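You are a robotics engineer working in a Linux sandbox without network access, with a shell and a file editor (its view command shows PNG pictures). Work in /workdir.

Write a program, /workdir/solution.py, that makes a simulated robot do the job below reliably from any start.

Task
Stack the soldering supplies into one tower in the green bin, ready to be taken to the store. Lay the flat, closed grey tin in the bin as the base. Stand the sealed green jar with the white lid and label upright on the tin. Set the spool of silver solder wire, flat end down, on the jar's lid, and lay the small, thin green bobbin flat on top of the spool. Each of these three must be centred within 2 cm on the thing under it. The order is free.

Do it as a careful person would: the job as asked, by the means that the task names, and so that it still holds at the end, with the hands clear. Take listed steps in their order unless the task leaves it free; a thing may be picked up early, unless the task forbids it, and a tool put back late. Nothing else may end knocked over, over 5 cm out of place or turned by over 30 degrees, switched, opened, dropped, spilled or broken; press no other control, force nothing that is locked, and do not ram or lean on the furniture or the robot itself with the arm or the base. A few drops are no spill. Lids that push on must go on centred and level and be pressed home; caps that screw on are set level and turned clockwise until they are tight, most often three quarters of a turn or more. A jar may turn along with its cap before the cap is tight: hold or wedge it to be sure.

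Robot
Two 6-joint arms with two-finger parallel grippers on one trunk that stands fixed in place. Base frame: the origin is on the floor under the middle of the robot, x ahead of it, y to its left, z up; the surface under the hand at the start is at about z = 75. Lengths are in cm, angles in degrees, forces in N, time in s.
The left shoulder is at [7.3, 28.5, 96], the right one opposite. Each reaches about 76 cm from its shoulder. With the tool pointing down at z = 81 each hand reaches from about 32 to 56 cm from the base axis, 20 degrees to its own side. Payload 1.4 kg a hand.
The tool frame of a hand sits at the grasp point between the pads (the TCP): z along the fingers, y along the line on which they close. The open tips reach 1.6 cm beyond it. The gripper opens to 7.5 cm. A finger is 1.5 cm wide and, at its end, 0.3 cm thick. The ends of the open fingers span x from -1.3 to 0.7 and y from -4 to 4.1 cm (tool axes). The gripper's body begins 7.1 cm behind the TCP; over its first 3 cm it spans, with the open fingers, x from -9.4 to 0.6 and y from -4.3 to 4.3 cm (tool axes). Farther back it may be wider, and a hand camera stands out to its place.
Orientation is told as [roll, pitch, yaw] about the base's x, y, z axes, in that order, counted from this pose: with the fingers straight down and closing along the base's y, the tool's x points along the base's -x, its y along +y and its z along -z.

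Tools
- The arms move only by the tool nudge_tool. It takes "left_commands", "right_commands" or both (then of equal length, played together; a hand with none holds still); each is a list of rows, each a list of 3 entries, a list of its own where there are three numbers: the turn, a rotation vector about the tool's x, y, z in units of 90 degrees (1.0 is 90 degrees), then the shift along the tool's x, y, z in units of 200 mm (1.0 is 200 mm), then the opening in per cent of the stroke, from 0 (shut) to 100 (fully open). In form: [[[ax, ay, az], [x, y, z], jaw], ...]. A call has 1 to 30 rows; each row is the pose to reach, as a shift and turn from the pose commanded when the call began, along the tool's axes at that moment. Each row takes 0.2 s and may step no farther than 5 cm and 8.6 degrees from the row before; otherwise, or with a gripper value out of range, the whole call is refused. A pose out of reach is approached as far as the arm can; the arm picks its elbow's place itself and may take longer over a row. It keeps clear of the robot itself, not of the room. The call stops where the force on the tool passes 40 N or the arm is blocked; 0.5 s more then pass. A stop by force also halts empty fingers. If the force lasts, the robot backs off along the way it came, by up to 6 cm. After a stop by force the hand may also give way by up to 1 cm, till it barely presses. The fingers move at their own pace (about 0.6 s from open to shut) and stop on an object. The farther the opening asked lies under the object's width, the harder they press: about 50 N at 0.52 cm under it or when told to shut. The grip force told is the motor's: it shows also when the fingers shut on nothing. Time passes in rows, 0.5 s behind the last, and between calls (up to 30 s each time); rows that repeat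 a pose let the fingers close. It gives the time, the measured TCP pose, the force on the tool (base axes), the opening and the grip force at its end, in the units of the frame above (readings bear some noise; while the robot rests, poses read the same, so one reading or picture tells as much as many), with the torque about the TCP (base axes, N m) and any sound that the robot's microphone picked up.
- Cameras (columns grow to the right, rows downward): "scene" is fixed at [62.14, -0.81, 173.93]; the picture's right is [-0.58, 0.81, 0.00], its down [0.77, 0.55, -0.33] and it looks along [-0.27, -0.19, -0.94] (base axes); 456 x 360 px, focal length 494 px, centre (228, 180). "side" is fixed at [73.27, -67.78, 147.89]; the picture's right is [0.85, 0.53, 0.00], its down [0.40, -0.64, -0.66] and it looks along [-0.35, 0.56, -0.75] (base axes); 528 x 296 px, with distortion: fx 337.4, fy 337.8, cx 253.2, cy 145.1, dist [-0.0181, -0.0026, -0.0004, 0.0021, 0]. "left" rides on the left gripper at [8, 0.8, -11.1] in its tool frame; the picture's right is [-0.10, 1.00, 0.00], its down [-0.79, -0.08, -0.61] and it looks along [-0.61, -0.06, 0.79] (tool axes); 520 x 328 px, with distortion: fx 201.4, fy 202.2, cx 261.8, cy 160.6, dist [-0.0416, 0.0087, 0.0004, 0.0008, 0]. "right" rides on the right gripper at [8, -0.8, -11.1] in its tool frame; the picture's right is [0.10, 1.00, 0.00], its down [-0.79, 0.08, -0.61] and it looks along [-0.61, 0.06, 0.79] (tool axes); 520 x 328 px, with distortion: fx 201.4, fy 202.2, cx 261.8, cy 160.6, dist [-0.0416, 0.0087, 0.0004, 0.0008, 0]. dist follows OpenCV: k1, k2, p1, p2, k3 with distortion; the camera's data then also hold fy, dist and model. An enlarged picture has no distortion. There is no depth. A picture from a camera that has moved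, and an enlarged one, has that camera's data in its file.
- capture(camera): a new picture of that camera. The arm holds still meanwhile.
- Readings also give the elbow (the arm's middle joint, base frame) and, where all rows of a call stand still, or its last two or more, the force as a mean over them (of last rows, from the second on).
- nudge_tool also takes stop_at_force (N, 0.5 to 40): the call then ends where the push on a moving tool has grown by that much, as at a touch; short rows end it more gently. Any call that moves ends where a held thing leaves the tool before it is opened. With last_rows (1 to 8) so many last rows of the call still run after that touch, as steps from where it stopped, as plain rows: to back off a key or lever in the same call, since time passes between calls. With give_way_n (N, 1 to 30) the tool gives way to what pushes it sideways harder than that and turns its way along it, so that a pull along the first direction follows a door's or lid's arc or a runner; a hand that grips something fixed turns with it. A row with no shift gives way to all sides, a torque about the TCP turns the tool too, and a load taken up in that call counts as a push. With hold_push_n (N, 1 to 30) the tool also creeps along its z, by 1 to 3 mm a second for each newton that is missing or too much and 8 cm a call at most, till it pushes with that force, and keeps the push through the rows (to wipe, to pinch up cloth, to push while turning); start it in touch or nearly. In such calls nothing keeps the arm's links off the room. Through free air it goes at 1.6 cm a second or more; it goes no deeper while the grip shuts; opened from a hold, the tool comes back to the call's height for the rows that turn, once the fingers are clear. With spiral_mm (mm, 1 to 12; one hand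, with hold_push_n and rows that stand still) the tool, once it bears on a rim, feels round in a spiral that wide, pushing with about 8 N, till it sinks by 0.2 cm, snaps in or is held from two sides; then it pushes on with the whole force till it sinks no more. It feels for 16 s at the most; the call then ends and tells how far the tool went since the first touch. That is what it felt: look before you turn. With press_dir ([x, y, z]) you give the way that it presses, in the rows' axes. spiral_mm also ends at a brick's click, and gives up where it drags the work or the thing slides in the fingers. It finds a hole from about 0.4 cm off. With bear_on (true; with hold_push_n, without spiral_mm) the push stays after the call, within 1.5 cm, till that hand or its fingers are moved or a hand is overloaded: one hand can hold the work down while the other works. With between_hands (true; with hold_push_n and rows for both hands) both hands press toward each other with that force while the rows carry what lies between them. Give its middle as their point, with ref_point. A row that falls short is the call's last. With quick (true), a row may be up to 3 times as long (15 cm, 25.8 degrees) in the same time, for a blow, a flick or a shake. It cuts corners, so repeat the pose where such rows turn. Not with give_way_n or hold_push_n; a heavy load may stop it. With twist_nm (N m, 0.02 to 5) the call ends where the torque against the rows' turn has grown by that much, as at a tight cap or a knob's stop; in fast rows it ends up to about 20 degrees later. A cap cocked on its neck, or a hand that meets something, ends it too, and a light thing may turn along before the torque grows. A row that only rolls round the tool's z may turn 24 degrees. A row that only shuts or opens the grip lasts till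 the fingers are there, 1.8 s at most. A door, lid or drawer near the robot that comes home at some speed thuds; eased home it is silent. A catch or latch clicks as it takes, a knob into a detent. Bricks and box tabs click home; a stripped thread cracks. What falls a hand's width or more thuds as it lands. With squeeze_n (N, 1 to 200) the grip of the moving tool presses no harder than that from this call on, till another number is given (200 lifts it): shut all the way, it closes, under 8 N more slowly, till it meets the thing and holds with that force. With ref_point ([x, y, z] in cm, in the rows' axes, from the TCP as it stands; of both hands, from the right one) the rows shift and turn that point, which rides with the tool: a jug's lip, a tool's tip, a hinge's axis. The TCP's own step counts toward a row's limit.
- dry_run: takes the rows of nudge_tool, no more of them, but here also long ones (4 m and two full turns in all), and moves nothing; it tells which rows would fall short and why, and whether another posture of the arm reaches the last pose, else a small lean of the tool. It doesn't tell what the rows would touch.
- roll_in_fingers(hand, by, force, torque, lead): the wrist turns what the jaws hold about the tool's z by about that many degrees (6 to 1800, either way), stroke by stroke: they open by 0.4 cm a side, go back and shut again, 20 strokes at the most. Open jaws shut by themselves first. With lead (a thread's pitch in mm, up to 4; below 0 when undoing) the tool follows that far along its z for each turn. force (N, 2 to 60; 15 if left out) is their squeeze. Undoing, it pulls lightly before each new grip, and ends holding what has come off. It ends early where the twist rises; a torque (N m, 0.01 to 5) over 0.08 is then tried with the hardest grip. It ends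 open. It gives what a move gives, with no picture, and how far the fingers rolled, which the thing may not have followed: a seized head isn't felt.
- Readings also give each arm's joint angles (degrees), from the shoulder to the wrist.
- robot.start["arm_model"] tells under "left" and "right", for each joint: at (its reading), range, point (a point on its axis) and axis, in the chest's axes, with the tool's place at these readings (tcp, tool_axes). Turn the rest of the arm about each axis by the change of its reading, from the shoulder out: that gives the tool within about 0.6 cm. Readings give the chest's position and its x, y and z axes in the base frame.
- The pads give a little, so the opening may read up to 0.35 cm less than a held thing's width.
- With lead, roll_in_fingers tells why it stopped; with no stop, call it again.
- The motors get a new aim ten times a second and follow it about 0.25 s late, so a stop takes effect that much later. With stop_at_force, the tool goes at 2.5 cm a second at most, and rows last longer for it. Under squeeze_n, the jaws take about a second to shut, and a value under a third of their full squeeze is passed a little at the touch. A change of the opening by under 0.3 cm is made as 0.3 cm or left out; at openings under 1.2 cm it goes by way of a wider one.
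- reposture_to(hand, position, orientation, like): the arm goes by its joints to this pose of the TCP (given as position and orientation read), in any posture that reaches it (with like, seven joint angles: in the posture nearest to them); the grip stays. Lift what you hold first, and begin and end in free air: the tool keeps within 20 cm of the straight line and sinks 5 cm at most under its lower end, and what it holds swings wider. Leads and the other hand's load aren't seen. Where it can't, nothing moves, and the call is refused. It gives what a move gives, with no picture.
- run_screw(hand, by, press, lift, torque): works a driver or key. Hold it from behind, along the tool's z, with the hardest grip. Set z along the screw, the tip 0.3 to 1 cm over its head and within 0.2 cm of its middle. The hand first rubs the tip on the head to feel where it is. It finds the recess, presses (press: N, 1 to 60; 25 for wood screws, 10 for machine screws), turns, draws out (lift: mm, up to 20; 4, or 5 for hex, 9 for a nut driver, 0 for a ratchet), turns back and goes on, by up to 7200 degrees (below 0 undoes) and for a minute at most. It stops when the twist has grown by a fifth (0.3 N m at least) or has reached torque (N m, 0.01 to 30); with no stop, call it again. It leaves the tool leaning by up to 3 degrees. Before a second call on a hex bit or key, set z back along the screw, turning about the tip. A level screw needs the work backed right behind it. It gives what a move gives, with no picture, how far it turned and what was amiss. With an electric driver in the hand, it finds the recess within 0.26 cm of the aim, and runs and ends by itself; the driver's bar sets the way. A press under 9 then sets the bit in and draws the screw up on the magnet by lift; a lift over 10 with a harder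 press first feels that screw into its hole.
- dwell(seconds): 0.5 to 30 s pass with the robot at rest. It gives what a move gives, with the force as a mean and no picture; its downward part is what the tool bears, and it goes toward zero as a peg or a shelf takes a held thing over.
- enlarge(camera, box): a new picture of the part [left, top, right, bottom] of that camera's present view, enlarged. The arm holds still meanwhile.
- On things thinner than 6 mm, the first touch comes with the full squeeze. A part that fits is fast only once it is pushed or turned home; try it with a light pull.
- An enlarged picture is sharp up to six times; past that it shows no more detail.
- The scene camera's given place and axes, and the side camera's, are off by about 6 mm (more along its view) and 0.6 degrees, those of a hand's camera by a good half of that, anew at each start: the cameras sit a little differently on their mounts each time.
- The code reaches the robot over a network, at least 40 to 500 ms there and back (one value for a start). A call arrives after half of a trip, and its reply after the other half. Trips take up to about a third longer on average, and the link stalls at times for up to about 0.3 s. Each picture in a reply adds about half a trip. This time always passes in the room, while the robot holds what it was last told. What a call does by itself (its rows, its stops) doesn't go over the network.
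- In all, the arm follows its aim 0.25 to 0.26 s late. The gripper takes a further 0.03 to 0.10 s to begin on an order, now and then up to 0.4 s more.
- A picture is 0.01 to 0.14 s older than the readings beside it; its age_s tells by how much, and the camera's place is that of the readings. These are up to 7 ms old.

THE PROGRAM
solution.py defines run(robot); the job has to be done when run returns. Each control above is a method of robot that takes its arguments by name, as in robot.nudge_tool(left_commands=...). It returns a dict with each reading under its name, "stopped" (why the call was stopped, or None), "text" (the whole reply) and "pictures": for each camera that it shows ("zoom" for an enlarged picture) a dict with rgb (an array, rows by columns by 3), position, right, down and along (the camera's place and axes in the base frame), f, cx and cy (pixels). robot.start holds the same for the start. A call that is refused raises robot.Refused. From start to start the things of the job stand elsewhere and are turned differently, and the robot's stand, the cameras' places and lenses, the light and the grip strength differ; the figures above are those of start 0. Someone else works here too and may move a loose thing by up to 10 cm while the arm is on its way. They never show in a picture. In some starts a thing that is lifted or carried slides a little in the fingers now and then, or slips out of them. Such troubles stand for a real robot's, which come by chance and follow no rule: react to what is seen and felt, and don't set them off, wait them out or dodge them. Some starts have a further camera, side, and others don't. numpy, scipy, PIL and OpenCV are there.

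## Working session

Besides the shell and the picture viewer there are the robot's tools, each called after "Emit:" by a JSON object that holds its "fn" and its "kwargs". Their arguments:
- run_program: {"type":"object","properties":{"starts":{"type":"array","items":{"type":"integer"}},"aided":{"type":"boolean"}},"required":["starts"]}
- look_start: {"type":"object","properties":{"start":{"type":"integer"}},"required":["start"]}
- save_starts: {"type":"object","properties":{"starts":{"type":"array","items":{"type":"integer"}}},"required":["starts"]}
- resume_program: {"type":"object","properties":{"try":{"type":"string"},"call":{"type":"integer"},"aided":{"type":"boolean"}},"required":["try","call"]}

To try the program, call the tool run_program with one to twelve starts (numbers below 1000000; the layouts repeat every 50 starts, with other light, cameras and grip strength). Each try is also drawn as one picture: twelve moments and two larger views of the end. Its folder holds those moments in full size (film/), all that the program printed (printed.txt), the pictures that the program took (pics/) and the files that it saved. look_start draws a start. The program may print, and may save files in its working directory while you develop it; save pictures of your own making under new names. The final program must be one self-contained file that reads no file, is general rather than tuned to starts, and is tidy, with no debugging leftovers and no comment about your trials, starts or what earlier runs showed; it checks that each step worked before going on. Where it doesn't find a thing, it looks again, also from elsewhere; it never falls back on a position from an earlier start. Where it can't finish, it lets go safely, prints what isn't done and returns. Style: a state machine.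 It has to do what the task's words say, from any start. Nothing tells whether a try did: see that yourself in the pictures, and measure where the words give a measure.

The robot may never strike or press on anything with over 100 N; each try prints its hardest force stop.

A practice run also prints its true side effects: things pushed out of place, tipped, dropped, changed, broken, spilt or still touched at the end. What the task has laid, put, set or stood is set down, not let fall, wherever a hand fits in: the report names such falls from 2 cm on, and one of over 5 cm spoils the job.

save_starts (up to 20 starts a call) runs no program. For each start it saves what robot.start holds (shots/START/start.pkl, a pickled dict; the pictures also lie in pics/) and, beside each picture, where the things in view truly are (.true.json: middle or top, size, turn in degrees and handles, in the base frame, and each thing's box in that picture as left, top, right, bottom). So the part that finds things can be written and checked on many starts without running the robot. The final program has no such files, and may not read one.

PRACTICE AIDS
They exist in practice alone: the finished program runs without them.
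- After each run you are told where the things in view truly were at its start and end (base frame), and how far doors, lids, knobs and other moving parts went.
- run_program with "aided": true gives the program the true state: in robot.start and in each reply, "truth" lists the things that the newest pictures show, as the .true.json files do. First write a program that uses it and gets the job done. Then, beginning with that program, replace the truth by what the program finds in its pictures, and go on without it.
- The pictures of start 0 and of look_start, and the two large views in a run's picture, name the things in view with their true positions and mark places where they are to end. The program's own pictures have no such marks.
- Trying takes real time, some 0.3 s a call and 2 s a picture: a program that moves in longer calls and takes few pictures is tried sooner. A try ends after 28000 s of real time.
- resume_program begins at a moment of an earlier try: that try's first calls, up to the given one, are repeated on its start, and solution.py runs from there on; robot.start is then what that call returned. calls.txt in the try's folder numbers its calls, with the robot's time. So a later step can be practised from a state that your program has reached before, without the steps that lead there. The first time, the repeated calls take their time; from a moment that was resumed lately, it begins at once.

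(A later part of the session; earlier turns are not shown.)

```bash
cd /workdir && sed -E 's/ +/ /g' runs/042_start70038/debug.txt | cut -c1-230 | sed -n 150,185p; cat src/b_shapes.py
```

```text
 #144 l to(1) [42.5 23.9 81.2 15.6 19.6 0. ] err [ 0.3 -0. 0.9] 1.1 lead [ 0.9 -0.2 -0.2] [ 0.1 -1.8 0.1]
 #145 l to(1) [42.5 23.9 79.7 15.6 19.6 0. ] err [ 0.3 -0. 2.2] 0.8 lead [ 0.6 -0.1 -2.4] [ 0.3 -1. 0.1]
SET_DOWN: something holds the left hand up
 #147 l to(1) [42.8 23.9 83.9 15.6 20.4 -0.4] err [ 0.5 -0.1 -0.1] 0.6 lead [ 1.4 -0.3 2.2] [-0.4 -4.2 0.1]
 #148 look [-0. 0.1 0. ] [0.1 0.2 0. ] bin m0.98 s0.3 | bob m0.96 s1.0 | tra m0.74 s0.6 | HELD m0.20 tilt2
 #149 l to(1) [ 41.5 24.3 87. -32.5 19.6 0. ] err [0.5 0. 0. ] 0.7 lead [ 1.2 -0.2 2.1] [-0.6 -4.1 -0.5]
 #150 look [ 0. -0.1 0.2] [ 0.2 0.1 -0.1] bin m0.85 s0.4 | bob m0.96 s1.0 | tra? m0.00 s0.1 | tin m1.00 s0.2 | HELD m0.38 tilt1
 #151 l to(1) [ 42.5 24.2 81.2 -32.5 19.6 0. ] err [ 0.2 -0.2 1.1] 0.9 lead [ 1. -0. -0.3] [-0. -2.2 -0.3]
 #152 l to(1) [ 42.5 24.2 79.7 -32.5 19.6 0. ] err [ 1.2 -0.6 2.4] 3.5 lead [-0.1 0.6 -2.8] [ 2.2 0.5 -0. ]
SET_DOWN: something holds the left hand up
RECOVER: the jar has left the fingers
 #156 jaws 6.5 -> 6.51 F0.1 z85.61
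 #157 l to(1) [ 45.8 23. 87.6 -32.9 27.8 0.8] err [-0. -0. -0.] 0.1 lead [0.3 0.1 0.8] [ 0.3 -0.9 -0.1]
 #158 jaws 7.5 -> 7.50 F0.1 z87.62
 #159 look [ 0.1 0.1 -0. ] [ 0. -0.2 0.1] bin m0.84 s0.8 | bob m0.97 s1.0 | tin m0.94 s0.5 | jar m0.94 s0.9
 #160 l to(1) [26. 50. 95. 35. 5. 0.] err [-0.1 -0.1 -0.2] 0.5 lead [-0. 0.3 0.1] [0.2 0.3 0.5]
 #162 look [0. 0.2 0.1] [-0.1 -0.2 0.4] bin m0.94 s1.0 | bob m0.94 s1.0 | spo m0.68 s1.0 | tra m0.95 s0.6 | tin m0.98 s1.0 | jar m0.86 s1.0
 #162 look [-0. -0.3 -0.2] [-0.2 0.2 0.4] bin m0.98 s0.8 | bob m0.95 s1.0 | spo m0.74 s1.0 | tra m0.78 s1.0 | tin m0.87 s0.8 | jar m0.72 s1.0
[survey -> CHOOSE] t=284 cpu=31 front 24.8 bin[63.9 21.3 75. ] bob[44.5 6.6 75. ] spo[28.5 38. 75. ] tra[49.5 54.1 75. ] tin[62.4 21.3 75.4] jar[45.1 24.7 75. ] mounts [[8.11, 0.8, -10.67], [7.62, -0.57, -10.5]]
left hand, jar: set it on the tower
[choose -> APPROACH] t=284 cpu=31 cost 5.4 take [45. 25. 78. 38. 47. 0.] leave [62. 21. 80. 7. 47. 0.]
 #163 l to(1) [43.9 24.7 86.9 38. 47. 0. ] err [ 0.2 0. -0. ] 0.4 lead [ 0.2 -0.2 -0. ] [ 0.1 -0.7 -0.1]
 #164 look [ 0. 0.1 -0.3] [-0.6 0.2 -0.3] bin m0.95 s0.8 | tra m0.83 s1.0 | jar m0.86 s0.9
 #165 l to(1) [44.9 24.6 84.9 38. 47. 0. ] err [-0.4 0.2 -0.4] 1.1 lead [ 0.3 -0.2 -0. ] [ 0.4 -0.7 -0.3]
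 #166 l to(1) [44.9 24.6 83.6 38. 47. 0. ] err [ 0.5 -0.2 0.3] 0.8 lead [-0.2 -0. -0.3] [ 0.5 0.2 -0.2]
 #167 look [-0. -0. 0.] [-0. 0.1 0.1] bin m0.97 s0.8 | tra m0.88 s0.9 | jar m0.90 s1.0
 #168 l to(1) [44.9 24.7 83.2 38. 47. 0. ] err [ 0.1 -0.1 0.1] 0.4 lead [-0.2 0. -0.4] [ 0.4 0.6 -0.2]
 #169 l to(1) [44.9 24.7 78.9 38. 47. 0. ] err [ 0. -0. -0.1] 0.2 lead [-0.3 0.1 -0.4] [ 0.2 0.5 -0.2]
 #170 l to(1) [44.9 24.7 78.3 38. 47. 0. ] err [-0. 0. -0.] 0.1 lead [-0.3 0.1 -0.4] [ 0.2 0.6 -0.2]
 #171 jaws 0.0 -> 6.14 F33.1 z78.10
 #172 l to(1) [44.8 24.9 81.1 38.1 46.9 0.4] err [ 0.3 -0.1 -0.1] 0.5 lead [ 2. -0.3 2.8] [-0.4 -5.9 0.8]
 #173 l to(2) [61.1 21.4 86.1 6.7 46.9 0. ] err [ 0.3 -0. 0. ] 0.5 lead [ 2.3 -0.2 3.6] [-0.6 -7.1 0.1]
 #174 look [ 0. -0. -0.3] [ 0.6 -0. -0.2] bin m0.97 s0.6 | tin m0.98 s0.9 | HELD m0.94 tilt1
 #175 l to(1) [62. 21.2 86.1 6.7 47.7 0. ] err [ 0.2 -0. -0. ] 0.2 lead [ 2.4 -0.1 3.9] [-0.7 -7.6 0.6]
 #176 l to(1) [62. 21.2 84.6 6.7 47.7 0. ] err [ 0.4 -0.1 0.6] 0.6 lead [ 2.1 -0.1 3.3] [-0.7 -6.9 0.6]
 #177 look [ 0. -0. -0.] [ 0.1 -0. -0. ] bin m0.97 s0.6 | tin m0.96 s0.9 | HELD m0.90 tilt1


# ---------------------------------------------------------------------------
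# Shapes of the things (each in its own frame, origin in the middle of its foot)
# ---------------------------------------------------------------------------


class Box:
    def __init__(self, low, high):
        self.middle = (np.array(low, float) + high) / 2
        self.half = (np.array(high, float) - low) / 2

    def distance(self, points):
        d = np.abs(points - self.middle) - self.half
        x, y, z = d[..., 0], d[..., 1], d[..., 2]
        outside = np.sqrt(np.maximum(x, 0) ** 2 + np.maximum(y, 0) ** 2 + np.maximum(z, 0) ** 2)
        return outside + np.minimum(np.maximum(np.maximum(x, y), z), 0)

    def hides(self, eye, points):
        way = points - eye + 1e-9
        a = (self.middle - self.half + 0.04 - eye) / way
        b = (self.middle + self.half - 0.04 - eye) / way
        enter, leave = np.minimum(a, b).max(1), np.maximum(a, b).min(1)
        return np.maximum(enter, 0) < np.minimum(leave, 1)


class Cylinder:
    def __init__(self, radius, low, high):
        self.radius, self.low, self.high = radius, low, high

    def distance(self, points):
        r = np.hypot(points[..., 0], points[..., 1]) - self.radius
        z = np.maximum(self.low - points[..., 2], points[..., 2] - self.high)
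        return np.hypot(np.maximum(r, 0), np.maximum(z, 0)) + np.minimum(np.maximum(r, z), 0)

    def hides(self, eye, points):
        way = points - eye + 1e-9
        a, b = (way[:, :2] ** 2).sum(1), way[:, :2] @ eye[:2]
        root = np.sqrt(np.maximum(b * b - a * (eye[:2] @ eye[:2] - (self.radius - 0.04) ** 2), 0))
        ends = (np.array([[self.low + 0.04], [self.high - 0.04]]) - eye[2]) / way[:, 2]
        enter = np.maximum((-b - root) / a, ends.min(0))
        leave = np.minimum((-b + root) / a, ends.max(0))
        return np.maximum(enter, 0) < np.minimum(leave, 1)


class Placed:
    """A solid at a pose."""

    def __init__(self, solid, pose):
        self.solid, self.pose = solid, pose

    def distance(self, points):
        return self.solid.distance(local(self.pose, points))

    def hides(self, eye, points):
        return self.solid.hides(local(self.pose, eye), local(self.pose, points))


# What the picture shows on the inner side of an edge; a green rim need not show against green.
GREEN, GREEN_RIM, GREENER, ORANGE, BRIGHTER, DARKER, ANY = range(7)


def edge_rows(points, along, outward, kind):
    """Edge samples as rows of [point, direction of the edge, way to its outer side, kind]."""
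    columns = np.broadcast_arrays(points, along, np.asarray(outward, float))
    return np.column_stack([*columns, np.full(len(points), kind)])


def edges_at(pose, edges):
    turn = pose[:3, :3].T
    return np.column_stack([carry(pose, edges[:, :3]), edges[:, 3:6] @ turn, edges[:, 6:9] @ turn, edges[:, 9]])


def line(a, b, outward, kind, count):
    a, b = np.array(a, float), np.array(b, float)
    part = (np.arange(count)[:, None] + 0.8) / (count + 0.6)
    return edge_rows(a + part * (b - a), unit(b - a), outward, kind)


def circle(radius, z, kind, count, outward=None, x=0.0):
    yaws = np.arange(count) * 360.0 / count
    spokes = heading(yaws)
    outward = spokes if outward is None else outward
    return edge_rows(radius * spokes + [x, 0, z], heading(yaws + 90), outward, kind)


def rectangle(half_x, half_y, z, kind, spacing, spread=1.0, rise=0.0, x=0.0):
    sides = []
    for s in (-1, 1):
        sides.append(line([x + s * half_x, -half_y, z], [x + s * half_x, half_y, z],
                          [s * spread, 0, rise], kind, round(2 * half_y / spacing)))
        sides.append(line([x - half_x, s * half_y, z], [x + half_x, s * half_y, z],
                          [0, s * spread, rise], kind, round(2 * half_x / spacing)))
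    return np.vstack(sides)


def flanks(eye, radius, low, high, kind, count):
    """The two lines at which an upright cylinder turns out of sight."""
    bearing = np.degrees(np.arctan2(eye[1], eye[0]))
    aside = np.degrees(np.arccos(min(1.0, radius / np.hypot(eye[0], eye[1]))))
    spokes = heading(np.array([bearing - aside, bearing + aside]))
    return np.vstack([line(radius * s + low * UP, radius * s + high * UP, s, kind, count) for s in spokes])


def end_rim(eye, radius, z, end):
    """The green rim of a cylinder's lower or upper end (-1, 1), less the part where that end and the side both show."""
    rim = circle(radius, z, GREEN_RIM, 40, end * UP)
    return rim[~(facing(rim, eye) & facing(circle(radius, z, GREEN_RIM, 40), eye))]


def facing(edges, eye):
    return dot(eye - edges[:, :3], edges[:, 6:9]) > 0


def rings(*rows):
    """Points round the circles of each (radius, z)."""
    return np.vstack([radius * heading(np.arange(0.0, 360, 60 / radius)) + z * UP for radius, z in rows])


def drum(radius, height):
    """Small spheres round both rims of a cylinder."""
    ring = (radius - 0.35) * heading(np.arange(0.0, 360, 36))
    return np.vstack([np.column_stack([ring + z * UP, np.full(10, 0.45)]) for z in (0.45, height - 0.45)])


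class Shape:
    """Sizes: `width` between the jaws, `radius` over all, `period` of the looks in yaw."""

    anchor = 0.0  # how far along x the middle of its plainest mark lies
    search = (0.25, 3, 8)  # cell (cm), cells tried round a rough find, step in yaw
    tip = 0.0  # height of the fingertips over its foot when it is gripped
    weight = 0.3  # N
    round = False  # whether it can be gripped at any yaw
    twin = None  # the same thing toppled, or stood up again

    @property
    def widths(self):
        return [self.width]

    def edge_on(self, eye):
        """Whether its top is seen at so low an angle that glare hides its colours."""
        return eye[2] - self.height < 0.33 * np.hypot(eye[0], eye[1])

    def turn_to(self, pose, other):
        """The least turn in yaw that makes it look at one pose as it does at the other."""
        return wrap(yaw_of(other) - yaw_of(pose), self.period) if self.period else 0.0


class Tin(Shape):
    name, height, width, radius, period, anchor = "tin", 1.4, 5.5, 5.7, 360, 2.6
    solids = [Box([-5, -2.75, 0.28], [5, 2.75, 1.12]), Box([-4.72, -2.47, 0], [4.72, 2.47, 1.4])]
    spheres = grid([-4.4, -2.2, 0, 2.2, 4.4], [-2.15, 0, 2.15], [0.7], [0.7])
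    outline = np.vstack([circle(1.3, 1.4, ORANGE, 28, x=2.6),
                         rectangle(2.25, 1.5, 1.4, BRIGHTER, 0.6, x=-2.2),
                         rectangle(4.72, 2.47, 1.4, ANY, 0.7),
                         rectangle(5.0, 2.75, 1.12, ANY, 0.9)])
    profile = np.vstack([rectangle(5 - inset, 2.75 - inset, z, ANY, 0.7)
                         for inset, z in ((0.28, 0), (0, 0.28), (0, 1.12), (0.28, 1.4))]
                        + [circle(1.3, 1.4, ANY, 12, x=2.6)])

    def edges(self, eye):
        return self.profile if self.edge_on(eye) else self.outline

    def pattern(self, x, y):
        """How the top looks from above: (feature, where it shows, how little it may count)."""
        dot = np.hypot(x - 2.6, y)
        top = (abs(x) < 4.7) & (abs(y) < 2.4)
        return [("orange", dot < 1.1, 0.0), ("pale", top & (dot > 1.7) & (dot < 2.6), -0.6),
                ("busy", (abs(x + 2.2) < 2.0) & (abs(y) < 1.2), 0.5), ("pale", top & (x < 0), 0.3)]


class Jar(Shape):
    name, height, width, radius, period, tip, weight = "jar", 6.3, 6.2, 3.1, 0, 1.7, 5.4
    round = True
    spheres = drum(3.1, 6.3)
    solids = [Cylinder(3.1, 0.2, 4.0), Cylinder(2.6, 0, 6.3)]
    outline = np.vstack([circle(2.6, 6.3, BRIGHTER, 48), circle(2.6, 4.8, BRIGHTER, 36, -UP),
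                         circle(3.1, 0.75, GREEN, 24, UP), circle(2.92, 0.0, GREEN, 36, -UP)])
    skin = [("near green", rings((1.4, 0), (2.6, 0), (3.1, 0.4)), -0.5), ("busy", rings((2.6, 4.7)), 0.4),
            ("marked", rings((3.1, 1.6), (3.1, 2.6), (3.1, 3.6)), 0.2), ("pale", rings((2.6, 5.6), (1.8, 6.3)), -0.5)]

    def edges(self, eye):
        return np.vstack([self.outline, flanks(eye, 3.1, 0.3, 3.9, ANY, 8), flanks(eye, 2.6, 4.8, 6.3, ANY, 3)])

    def edges_lying(self, eye):
        edges = self.edges(eye)
        return np.vstack([edges[edges[:, 2] > 0], end_rim(eye, 3.0, 0.08, -1), circle(2.6, 4.5, GREEN, 24, UP)])

    def pattern(self, x, y):
        r = np.hypot(x, y)
        return [("white", r < 2.3, -1.0), ("smooth", r < 1.7, 0.0), ("marked", (r > 2.7) & (r < 3.7), 0.3)]


class Reel(Shape):
    """A green disc with a white label in its middle."""

    period, round = 180, True

    def pattern(self, x, y):
        r = np.hypot(x, y)
        off_label = np.maximum(abs(x) - self.label[0], abs(y) - self.label[1])
        return [("green", (r < self.radius - 0.1) & (off_label > 0.2), -0.5), ("not green", off_label < -0.1, -0.2),
                ("not green", abs(r - self.radius - 0.5) < 0.25, 0.6)]


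class Spool(Reel):
    name, height, width, radius, label, tip, weight = "spool", 4.0, 5.8, 2.93, (1.8, 1.0), 1.2, 2.7
    spheres = drum(2.93, 4.0)
    solids = [Cylinder(2.93, 0, 0.26), Cylinder(2.63, 0, 4.0), Cylinder(2.93, 3.74, 4.0)]
    side = np.vstack([circle(2.93, 3.74, GREEN, 48, -UP), circle(2.63, 0.26, GREEN, 30, UP),
                      circle(2.93, 0.0, GREEN, 36, -UP)])
    top = np.vstack([circle(2.93, 4.0, GREEN, 48), rectangle(1.8, 1.0, 4.0, GREEN, 0.45, -1.0)])
    wire = rings((2.63, 0.7), (2.63, 1.4), (2.63, 2), (2.63, 2.6), (2.63, 3.3))
    skin = [("near green", rings((1.5, 0), (2.6, 0), (2.93, 0.13)), 0.1), ("near green", rings((0.5, 0)), 0.3),
            ("near green", rings((2.6, 4), (2.93, 3.87)), 0.1), ("pale", rings((0.5, 4)), 0.3),
            ("not green", wire[wire[:, 0] < -1.6], 0.0)]  # lower down, the wire mirrors what it lies on

    def edges(self, eye):
        top = circle(2.93, 4.0, ANY, 30) if self.edge_on(eye) else far_rim_only(self.top, eye, 4.0, 2.9)
        return np.vstack([top, self.side, flanks(eye, 2.63, 0.26, 3.74, ANY, 6)])

    def edges_lying(self, eye):
        return np.vstack([flanks(eye, 2.63, 0.26, 3.74, ANY, 6)]
                         + [end_rim(eye, 2.93, 2 + 2 * end, end) for end in (-1, 1)]
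                         + [circle(2.93 if end * (eye[2] - 2) > 2 else 2.63, 2 + 1.74 * end, GREEN, 30, -end * UP)
                            for end in (-1, 1)])


class Bobbin(Reel):
    name, height, width, radius, label = "bobbin", 0.9, 4.3, 2.15, (1.2, 0.9)
    spheres = drum(2.15, 0.9)
    solids = [Cylinder(2.15, 0, 0.9)]
    side = circle(2.15, 0.0, GREEN, 48, -UP)
    top = np.vstack([circle(2.15, 0.9, GREEN, 48), rectangle(1.2, 0.9, 0.9, GREEN, 0.35, -1.0)])

    def edges(self, eye):
        top = circle(2.15, 0.9, ANY, 30) if self.edge_on(eye) else far_rim_only(self.top, eye, 0.9, 2.1)
        return np.vstack([top, self.side])


def far_rim_only(edges, eye, z, radius):
    """Leaves out the near part of a top rim, where green meets green."""
    on_rim = (abs(edges[:, 2] - z) < 0.01) & (np.hypot(edges[:, 0], edges[:, 1]) > radius)
    return edges[~(on_rim & facing(edges, eye))]


class Toppled(Shape):
    """A round thing on its side, with its top toward x."""

    period = 360

    def __init__(self, twin):
        self.twin, twin.twin = twin, self
        self.name, self.width, self.weight = f"toppled {twin.name}", twin.width, twin.weight
        self.height, self.radius, self.tip = 2 * twin.radius, np.hypot(twin.radius, twin.height / 2), twin.radius - 1.6
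        self.lie = frame(-UP, [0, 1, 0], [1, 0, 0], [-twin.height / 2, 0, twin.radius])  # the twin's frame in this one
        self.solids = [Placed(solid, self.lie) for solid in twin.solids]
        self.spheres = np.column_stack([carry(self.lie, twin.spheres[:, :3]), twin.spheres[:, 3]])

    @property
    def widths(self):
        return [self.width, self.twin.height]

    def edges(self, eye):
        return edges_at(self.lie, self.twin.edges_lying(local(self.lie, eye)))


class Bin(Shape):
    name, height, width, radius, period = "bin", 6.0, 0.8, 12.7, 180
    floor, inner, search, tip = 0.4, np.array([9.6, 7.1]), (0.5, 10, 5), 3.9
    opening = grid([-9.4, 9.4], [-6.9, 6.9], [6])
    spheres = grid(np.linspace(-9, 9, 8), np.linspace(-6.9, 6.9, 7), [1.0], [1.0])
    solids = [Box([-10, -7.5, 0], [-9.6, 7.5, 6]), Box([9.6, -7.5, 0], [10, 7.5, 6]),
              Box([-10, -7.5, 0], [10, -7.1, 6]), Box([-10, 7.1, 0], [10, 7.5, 6]),
              Box([-10, -7.9, 5.3], [10, -7.1, 5.8]), Box([-10, 7.1, 5.3], [10, 7.9, 5.8])]
    rim = np.vstack([line([s * 10, -7.5, 6], [s * 10, 7.5, 6], [s, 0, 0], GREENER, 22) for s in (-1, 1)]
                    + [line([-10, s * 7.9, 5.8], [10, s * 7.9, 5.8], [0, s, 0], GREENER, 28) for s in (-1, 1)])
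    outline = np.vstack([rectangle(10, 7.5, 0, GREENER, 0.9, 0.0, -1.0), rectangle(9.6, 7.1, 6, ANY, 1.2)])

    def edges(self, eye):
        rim = self.rim.copy()
        behind_wall = (rim[:, 2] < 6) & (eye[2] - 6 < 0.5 * abs(eye[1] - rim[:, 1]))
        rim[behind_wall, 1:3] *= [7.5 / 7.9, 6 / 5.8]
        return np.vstack([rim[~facing(rim, eye)], self.outline])

    def pattern(self, x, y):
        out = np.maximum(abs(x) - 10, abs(y) - 7.9)
        return [("green", (out < -0.2) & (out > -1.2), -1.0), ("green", out < 0, 0.3),
                ("not green", (out > 0.2) & (out < 1.0), 0.35)]


class Tray(Shape):
    """The black tray of transformers, which is only to be kept clear of."""

    name, height, radius, period, search = "tray", 2.5, 16.2, 180, (0.8, 8, 6)
    solids = [Box([-13.4, -9, 0], [13.4, 9, 2.5]), Box([-8, -4, 0], [8, 4, 5.0])]
    outline = rectangle(13.2, 9.0, 2.5, DARKER, 1.2)

    def edges(self, eye):
        return self.outline

    def pattern(self, x, y):
        out = np.maximum(abs(x) - 13.2, abs(y) - 9)
        return [("dark", (out < -0.4) & (out > -3), -1.0), ("pale", (out > 0.4) & (out < 1.6), 0.1),
                ("yellow", (abs(x) < 6) & (abs(y) < 3), 0.05)]


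class Fingers(Shape):
    """The open fingers as their own camera sees them, in the tool's frame."""

    solids = []
    backs = np.array([[0.62, 4.15, 0.3], [0.62, 4.28, -0.4], [0.62, 4.52, -1.5], [0.62, 4.9, -2.42],
                      [0.62, 5.38, -3.46], [0.62, 5.77, -4.4]])
    pads = np.array([[-0.62, 3.75, 1.39], [-1.69, 3.75, 0.33], [-2.4, 3.75, -0.36], [-3.62, 3.75, -1.9]])
    ends = np.array([[0.55, 3.75, 1.6], [-0.45, 3.75, 1.55]])

    def edges(self, eye):
        return np.vstack([line(a * [1, side, 1], b * [1, side, 1], [0, side * outward, 0], DARKER, 6)
                          for chain, outward in ((self.backs, 1), (self.pads, -1), (self.ends, -1))
                          for a, b in zip(chain, chain[1:]) for side in (-1, 1)])


TIN, JAR, SPOOL, BOBBIN, BIN, TRAY, FINGERS = Tin(), Jar(), Spool(), Bobbin(), Bin(), Tray(), Fingers()
TOWER, TOPPLED = [TIN, JAR, SPOOL, BOBBIN], [Toppled(JAR), Toppled(SPOOL)]
LOOSE = TOWER + TOPPLED
```

```bash
cd /workdir && python3 rshow.py 42/70038 71 73 80 174 | tail -3
```

```text
(no output)
```

View /workdir/pics/a.png

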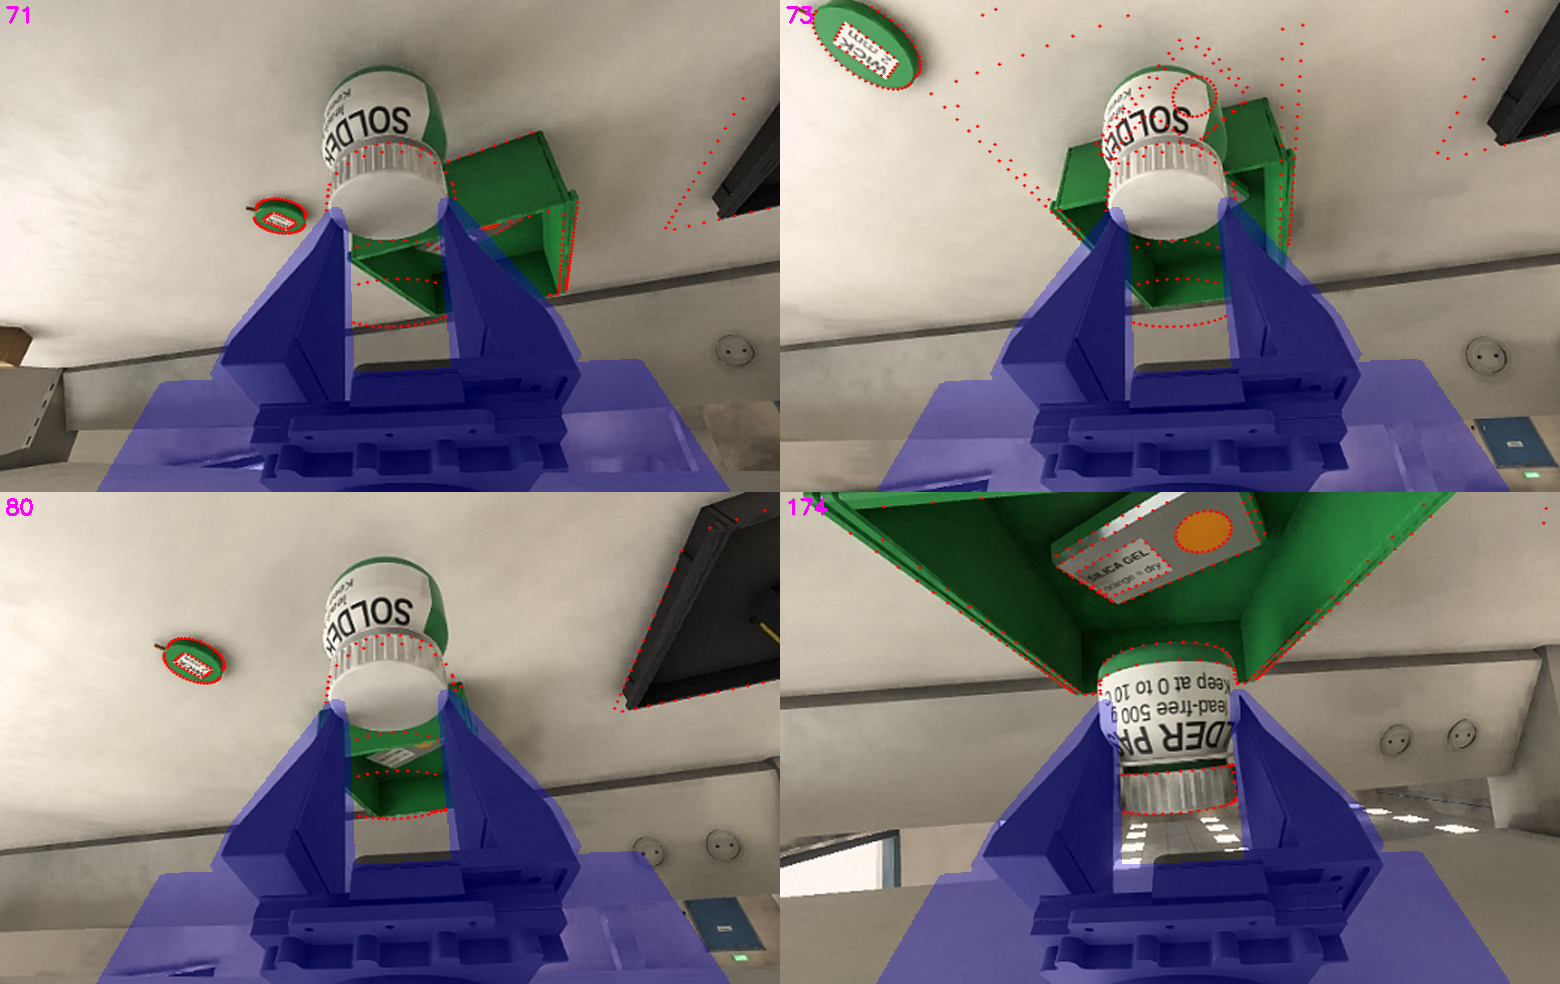

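```bash
cd /workdir && sed -n 1,330p src/e_plan.py
```

```text
# ---------------------------------------------------------------------------
# Planning
# ---------------------------------------------------------------------------

SHELF_SETBACK, SHELF_HEIGHTS, BENCH_DEPTH, PLATFORM_FRONT = 40.3, (101.8, 105.3), 68.0, 16.2
LEANS = np.array([-10, 0, 8, 15, 20, 25, 30, 34, 38, 41, 44, 47, 50])
RIGHTING_LEANS = np.array([-46, -42, -38, -34, -30, 44, 48, 52, 56, 60])
BIN_PLAY = 3.6  # the bin may stay this far from where it stood
RAKE_RUN_UP = 1.3  # the fingertips come down this far beside an edge that they are to push
EASY, EXTRA_MOVE = 7.0, 3.0  # costs: of a move that needs no second thought, and of making one move more
ARMS_LENGTH = 69.0  # a tin farther from an arm's base may only be drawn nearer
BANKED_STANCES = np.vstack([grid([70, 90, 105], [0], [-40, -52, -60, -64]) * side for side in (-1, 1)])
POKING_STANCES = np.vstack([grid([-30, 0, 30], [10, 25, 40], [0]), BANKED_STANCES])
SPOT_WEIGHTS = np.array([1, 1, 1, 0.15, 0.3, 0.3])
PLATFORM, MAST = Box([-9, -44.5, 78], [PLATFORM_FRONT, 44.5, 86.5]), Box([-10, -5, 80], [1, 5, 170])


class Furniture:
    """The shelf over the back of the bench, the wall behind it, and the robot's own platform and mast."""

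    def __init__(self, front):
        self.front = front
        self.solids = [Box([front + SHELF_SETBACK, -150, SHELF_HEIGHTS[0]], [200, 150, SHELF_HEIGHTS[1]]),
                       Box([front + SHELF_SETBACK + 7, -150, SHELF_HEIGHTS[1]], [200, 150, 120]),
                       Box([front + BENCH_DEPTH, -150, 0], [200, 150, 150]), PLATFORM, MAST]


class Purpose(enum.Enum):
    STACK = "set it on the tower"
    RELAY = "put it down at a better place"
    RIGHT = "stand it up"
    PINCH = "lift it out of a tight place by the top of its ends"
    RAKE = "push it to where it can be gripped"
    DRAG = "draw it nearer by its lid"
    SLIDE = "slide it along the bench"


@dataclasses.dataclass
class Move:
    """A hand takes a thing, which lies at `origin`, at one spot and leaves it, at `target`, at another."""

    cost: float
    purpose: Purpose
    hand: object
    shape: Shape
    take: np.ndarray
    leave: np.ndarray
    origin: np.ndarray
    target: np.ndarray


def cheapest(moves):
    return min((move for move in moves if move and np.isfinite(move.cost)), key=lambda move: move.cost, default=None)


def displaced(spots, shift):
    return spots + np.concatenate([shift, np.zeros_like(shift)], -1)


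def opening_for(shape, purpose=None):
    return min(STROKE, shape.twin.height + 1.1 if purpose is Purpose.PINCH else shape.width + 2.2)


def tower_z(level):
    return BENCH_Z + BIN.floor + sum(shape.height for shape in TOWER[:level])


def lift_over(shape, foot_z):
    """How far a hand must rise from a thing to be clear of it, and to bring it over the bin's rim."""
    over_rim = BENCH_Z + BIN.height + 1.5 - foot_z if foot_z > BENCH_Z + 0.2 else 0.0
    return max(shape.height - shape.tip + 1.0, over_rim)


def gap_to(body, centres, radii):
    """Least distance from each row of spheres to a body (no more than 6 cm is told)."""
    offsets = centres - body.place
    near = (offsets[..., 2] - radii < body.shape.height + 8.5) & (
        np.hypot(offsets[..., 0], offsets[..., 1]) - radii < body.shape.radius + 6)
    points = offsets[near] @ body.pose[:3, :3]
    gaps = np.full(near.shape, 20.0)
    gaps[near] = np.min([solid.distance(points) for solid in body.shape.solids], axis=0)
    return np.minimum((gaps - radii).min(-1), 6.0)


def ways_to_hold(shape, purpose):
    """Rows of: lean, distance behind the thing's middle, yaw against its own. Righting adds a quarter turn of lean."""
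    if purpose is Purpose.RIGHT:
        leans = RIGHTING_LEANS - (90 * np.sign(RIGHTING_LEANS) if shape.round else 0)
        return np.column_stack([leans, 0 * leans, (0 if shape.round else 180) * (leans > 0)])
    if shape in TOPPLED:
        return grid([0, 15, 30], [0], [90, 270] if purpose is Purpose.PINCH else [0, 90, 180, 270])
    return grid(LEANS, [0, 1.5, 3.0] if shape is TIN else [0], [0])


def grip_spots(hand, shape, poses, purpose=None, turns=np.arange(-105, 106, 15)):
    """Spots at which a thing can be gripped (its poses x ways to hold it x yaws), and a cost for each way."""
    places = poses[:, None, None, :3, 3]
    lean, offset, turn = ways_to_hold(shape, purpose).T[..., None]
    if shape.round:
        yaws = hand.bearing(places) + np.asarray(turns)
    else:
        yaws = yaw_of(poses)[:, None, None] + turn + ([0, 180] if shape is TIN else [0])
    ahead = offset + (0.3 if shape.tip > 1 else 0.1 + 0.85 * np.sin(np.radians(lean)))
    tip = shape.height - 2.1 if purpose is Purpose.PINCH else shape.tip
    tip = max(tip, 0.4 if poses[0, 2, 3] > BENCH_Z + 1 else 0.0)  # not down beside a thing that bears it
    tcp = places - ahead[..., None] * heading(yaws) + (tip + tip_depth(lean))[..., None] * UP
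    return spots_at(tcp, yaws, lean), (offset / 2) ** 2


def pushed(body, contacts, shifts):
    """Where a flat thing gets to when it is pushed at each contact by each shift: steps x pushes poses."""
    yaw, arm = np.full(len(contacts), yaw_of(body.pose)), local(body.pose, contacts)
    track = []
    for part in np.arange(1, 5) / 4:
        lever = arm[:, :1] * heading(yaw) + arm[:, 1:2] * heading(yaw + 90)
        yaw = yaw + np.degrees(np.cross(lever, shifts / 4)[:, 2] / (body.shape.radius ** 2 + dot(arm, arm)))
        lever = arm[:, :1] * heading(yaw) + arm[:, 1:2] * heading(yaw + 90)
        track.append(upright(contacts + part * shifts - lever, yaw))
    return np.array(track)


def poking_spots(tips, bearing, stances):
    """Spots that bring shut fingertips to places, in stances told as yaw against the arm's bearing, lean and bank."""
    spots = spots_at(tips, bearing + stances[:, 0], stances[:, 1], stances[:, 2])
    return displaced(spots, -FINGER_TIP[0, 1] * tool_pose(spots)[:, :3, 2])


class Layout:
    """The bench as it is, or as it would be, and what the hands can do in it."""

    def __init__(self, hands, furniture, things):
        self.hands, self.furniture, self.things = hands, furniture, things

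    def without(self, *shapes):
        return Layout(self.hands, self.furniture, {s: b for s, b in self.things.items() if s not in shapes})

    def after(self, shape, target):
        """The layout once a thing has gone to a target, with all that is in it."""
        motion = target @ inverse(self.things[shape].pose)
        changed = {s: Body(s, motion @ b.pose, b.doubt) for s, b in self.things.items()
                   if s is shape or (shape is BIN and self.in_bin(b.place))}
        return Layout(self.hands, self.furniture, self.things | changed)

    def in_bin(self, place):
        return in_bin(place, self.things.values())

    def under(self, place):
        """The things that bear one standing at a place."""
        return [s for s, b in self.things.items() if s in TOWER and b.place[2] + s.height < place[2] + 0.5
                and gap_to(b, np.array([[*place[:2], b.middle[2]]]), 0.0) < 0.5]

    def over(self, shape):
        """The things that stand on one, the topmost first."""
        above = [s for s, b in self.things.items() if s in TOWER and shape in self.under(b.place)]
        return sorted(above, key=lambda s: -self.things[s].place[2])

    def room_round(self, shape, poses):
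        """Distance from a thing at each pose to the nearest other thing."""
        centres = carry(poses, shape.spheres[:, :3])
        gaps = [gap_to(body, centres, shape.spheres[:, 3]) for body in self.without(shape).things.values()]
        return np.min([np.full(centres.shape[:-2], 6.0)] + gaps, axis=0)

    def slack(self, hand, spots, opening, touching=()):
        """What each spot has to spare (cm) in reach and in distance from everything about."""
        poses = tool_pose(spots)
        slack = 1.5 * (Posture(hand.base, poses).spare + hand.leeway)
        within = slack > -1
        if not within.any():
            return slack
        posture = Posture(hand.base, poses[within])
        centres, radii = posture.spheres(hand.side, opening)
        gripper, rest = slice(2 * len(FINGER_SPHERES) + len(PALM_SPHERES)), slice(2 * len(FINGER_SPHERES), None)
        guarded = PLATFORM.distance(posture.as_read(centres[:, gripper], hand.bias)) - radii[gripper]
        radii[rest] += 0.4
        gaps = [slack[within], 2 * (centres[:, rest, 2] - radii[rest] - BENCH_Z).min(1),
                guarded.min(1) + hand.leeway - 0.5]  # the robot keeps off its own body by its readings
        gaps += [(solid.distance(centres) - radii).min(1) - 0.3 for solid in self.furniture.solids]
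        for shape, body in self.things.items():
            part = rest if shape in touching else slice(None)
            gaps.append(gap_to(body, centres[:, part], radii[part]) + (0.6 if shape in touching else -0.15))
        slack[within] = np.min(gaps, axis=0)
        return slack

    def strain(self, hand, spots, shifts, opening, touching=()):
        """The cost of using each spot at all the given shifts from it; endless where one is not possible."""
        slack = np.full(len(spots), 9.0)
        for shift in shifts:
            alive = slack > 0
            slack[alive] = np.minimum(slack[alive], self.slack(hand, displaced(spots, shift)[alive], opening, touching))
        roll = Posture(hand.base, tool_pose(spots)).roll
        cost = ((spots[:, 4] - 20) / 22) ** 2 + (roll / 65) ** 2 + 1.5 * np.maximum(2.0 - slack, 0) ** 2
        for spot in hand.bad_spots:
            cost += 5 * np.exp(-((wrap(spots - spot) * SPOT_WEIGHTS) ** 2).sum(1) / 25)
        return np.where(slack > 0, cost + (0.4 if hand.parked else 0.0), np.inf)

    # -- taking and leaving ---------------------------------------------------

    def grip_strain(self, hand, shape, spots, place, purpose=None):
        lift = lift_over(shape, place[2])
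        shifts = [part * lift * UP for part in ((0, 1, 0.5) if lift > 3 else (0, 1))]
        return self.without(shape).strain(hand, spots, shifts, opening_for(shape, purpose), self.under(place))

    def grips(self, hand, shape, poses, purpose=None, **options):
        """For each pose of a thing and each way to hold it: the best spot's cost, and that spot."""
        spots, cost = grip_spots(hand, shape, poses, purpose, **options)
        strain = self.grip_strain(hand, shape, spots.reshape(-1, 6), poses[0, :3, 3], purpose)
        cost = cost + strain.reshape(spots.shape[:3])
        return cost.min(2), np.take_along_axis(spots, cost.argmin(2)[..., None, None], 2)[:, :, 0]

    def transfer(self, purpose, shape, targets, extra, **options):
        """The best way to take a thing from where it is to one of the targets, each of which has an extra cost."""
        moves, origin = [], self.things[shape].pose
        for hand in self.hands:
            take_cost, take = self.grips(hand, shape, origin[None], purpose)
            if np.isfinite(take_cost).any() and len(targets):
                load = shape.twin if purpose is Purpose.RIGHT else shape
                leave_cost, leave = self.without(shape).grips(hand, load, targets, purpose, **options)
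                cost = take_cost + leave_cost + extra[:, None]
                i, way = np.unravel_index(cost.argmin(), cost.shape)
                moves.append(Move(cost[i, way], purpose, hand, shape, take[0, way], leave[i, way], origin, targets[i]))
        return cheapest(moves)

    def leaving_spot(self, move):
        """The spot that sets the load, as it now sits in the fingers, level on its target; or None."""
        hand, place = move.hand, move.target[:3, 3]
        if self.without(*self.under(place)).room_round(move.shape, move.target[None])[0] < 0:
            return None
        turn, tilt = grid([0, -5, 5] if move.shape is TIN else [0, -12, 12, -24, 24], np.arange(-21, 22, 1.5)).T
        spots = spots_at(np.zeros(3), move.leave[3] + turn, spot_of(inverse(hand.grip))[4] + tilt)
        spots[:, :3] = place - (tool_pose(spots) @ hand.grip)[:, :3, 3]
        for margin in (0.0, 0.7):
            cost = self.grip_strain(hand, move.shape, displaced(spots, margin * UP), place)
            cost += (tilt / 2.5) ** 2 + (turn / turn.max()) ** 2
            if np.isfinite(cost).any():
                return spots[cost.argmin()]
        return None

    # -- the tower's site -----------------------------------------------------

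    def building_cost(self, places, level):
        """The cost of setting down everything from a level up, for a tower at each place."""
        bare = self.without(*TOWER)
        total = np.zeros(len(places))
        for level in range(level, len(TOWER)):
            poses = upright(np.column_stack([places[:, :2], np.full(len(places), tower_z(level))]))
            costs = [bare.grips(hand, TOWER[level], poses, turns=[-30, 0, 30])[0] for hand in self.hands]
            total += np.min(costs, (0, 2))
        return total

    def targets(self, level):
        """Poses at which the thing of a level may be left, and what each costs for the rest of the tower."""
        if level:
            return upright([*self.things[TOWER[level - 1]].place[:2], tower_z(level)])[None], np.zeros(1)
        offsets, yaws = grid([-3.4, -1.7, 0], [-2.2, 0, 2.2], [BIN.floor]), np.arange(-60.0, 61, 10)
        poses = upright(offsets[:, None], yaws)
        corners = carry(poses, grid([-5, 5], [-2.75, 2.75], [0]))
        room = (BIN.inner - abs(corners[..., :2])).min((2, 3))
        later = self.building_cost(carry(self.things[BIN].pose, offsets), 1) + 0.08 * dot(offsets, offsets)
        cost = later[:, None] + 2.5 * np.maximum(1.8 - room, 0) ** 2
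        usable = (room > 0.7) & np.isfinite(cost)
        return self.things[BIN].pose @ poses[usable], cost[usable]

    def leaving_costs(self, level):
        """For each hand and each way to hold the thing of a level, the cost of building on from there."""
        targets, later = self.targets(level)
        if not len(targets):
            return np.full((len(self.hands), 1), np.inf)
        return np.array([(self.grips(hand, TOWER[level], targets)[0] + later[:, None]).min(0) for hand in self.hands])

    def stack(self, level):
        targets, later = self.targets(level)
        return self.transfer(Purpose.STACK, TOWER[level], targets, later - min(later, default=0))

    def site_cost(self, level):
        if level:
            return self.building_cost(self.things[TOWER[level - 1]].place[None], level)[0]
        return self.without(*TOWER).leaving_costs(0).min()

    def bin_shift(self, level, home):
        """Where to slide the bin so that the tower is within easy reach; None if it is well where it is."""
        best_cost, best = self.site_cost(level) - (12 if level else 7), None
        pose = self.things[BIN].pose
        for pull, aside in [(3.0, 0), (2.6, 1.5), (2.6, -1.5), *grid([6, 9, 12, 15], [0, 3, -3])]:
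            shift = np.array([-pull, aside, 0.0])
            cost = 0.25 * np.linalg.norm(shift) + (5 if np.linalg.norm(pose[:3, 3] + shift - home) > BIN_PLAY else 0)
            if cost < best_cost and pose[0, 3] - pull - 12 > self.furniture.front and self.without(*TOWER).slide(shift):
                cost += 1.5 * len(self.in_bins_way(shift)) + self.after(BIN, shifted(pose, shift)).site_cost(level)
                if cost < best_cost:
                    best_cost, best = cost, shift
        return best

    def in_bins_way(self, shift):
        track = np.array([shifted(self.things[BIN].pose, part * shift) for part in (0.25, 0.5, 0.75, 1)])
        centres = carry(track, BIN.spheres[:, :3])
        return [s for s in TOWER if s in self.things and not self.in_bin(self.things[s].place)
                and gap_to(self.things[s], centres, BIN.spheres[:, 3]).min() < 1.0]

    def slide(self, shift):
        """The best way to slide the bin by one of its long walls."""
        pose, opening = self.things[BIN].pose, opening_for(BIN)
        x, y, turn, lean = grid([-7.8, -6.5, -4, 0, 4, 6.5, 7.8], [-7.5, 7.5], [0, 180], np.arange(0, 61, 4)).T
        spots = spots_at(carry(pose, np.column_stack([x, y, BIN.tip + tip_depth(lean)])), yaw_of(pose) + turn, lean)
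        target, lift, moves = shifted(pose, shift), lift_over(BIN, BENCH_Z) * UP, []
        for hand in self.hands:
            cost = sum(self.after(BIN, shifted(pose, way)).strain(hand, spots, [way, way + lift], opening, [BIN])
                       for way in (0 * shift, shift / 2, shift))
            centres, radii = Posture(hand.base, tool_pose(spots)).spheres(hand.side, opening)
            cost[gap_to(self.things[BIN], centres, radii) < 0.5] = np.inf
            take = spots[cost.argmin()]
            moves.append(Move(cost.min(), Purpose.SLIDE, hand, BIN, take, displaced(take, shift), pose, target))
        return cheapest(moves)

    # -- moves that only prepare another --------------------------------------

    def free_places(self, shape, later=None):
        """Places on the bench, away from the bin and out of the way of a later move."""
        nearest = max(self.furniture.front + shape.radius + 3, 28)
        places = grid(np.arange(nearest, 58, 4), np.arange(-36, 37, 4), [BENCH_Z])
        for middle in [self.things[BIN].place] + ([later.origin[:3, 3], later.target[:3, 3]] if later else []):
            places = places[(abs(places - middle)[:, :2] > [shape.radius + 14, shape.radius + 11]).any(1)]
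        if later:
            ends = Posture(later.hand.base, tool_pose([later.take, later.leave]))
            centres, radii = ends.spheres(later.hand.side, STROKE)
            gaps = cdist(places + shape.height / 2 * UP, centres.reshape(-1, 3)) - np.tile(radii, 2)
            places = places[gaps.min(1) > shape.radius + 3.5]
        return places

    def put_away(self, move):
```

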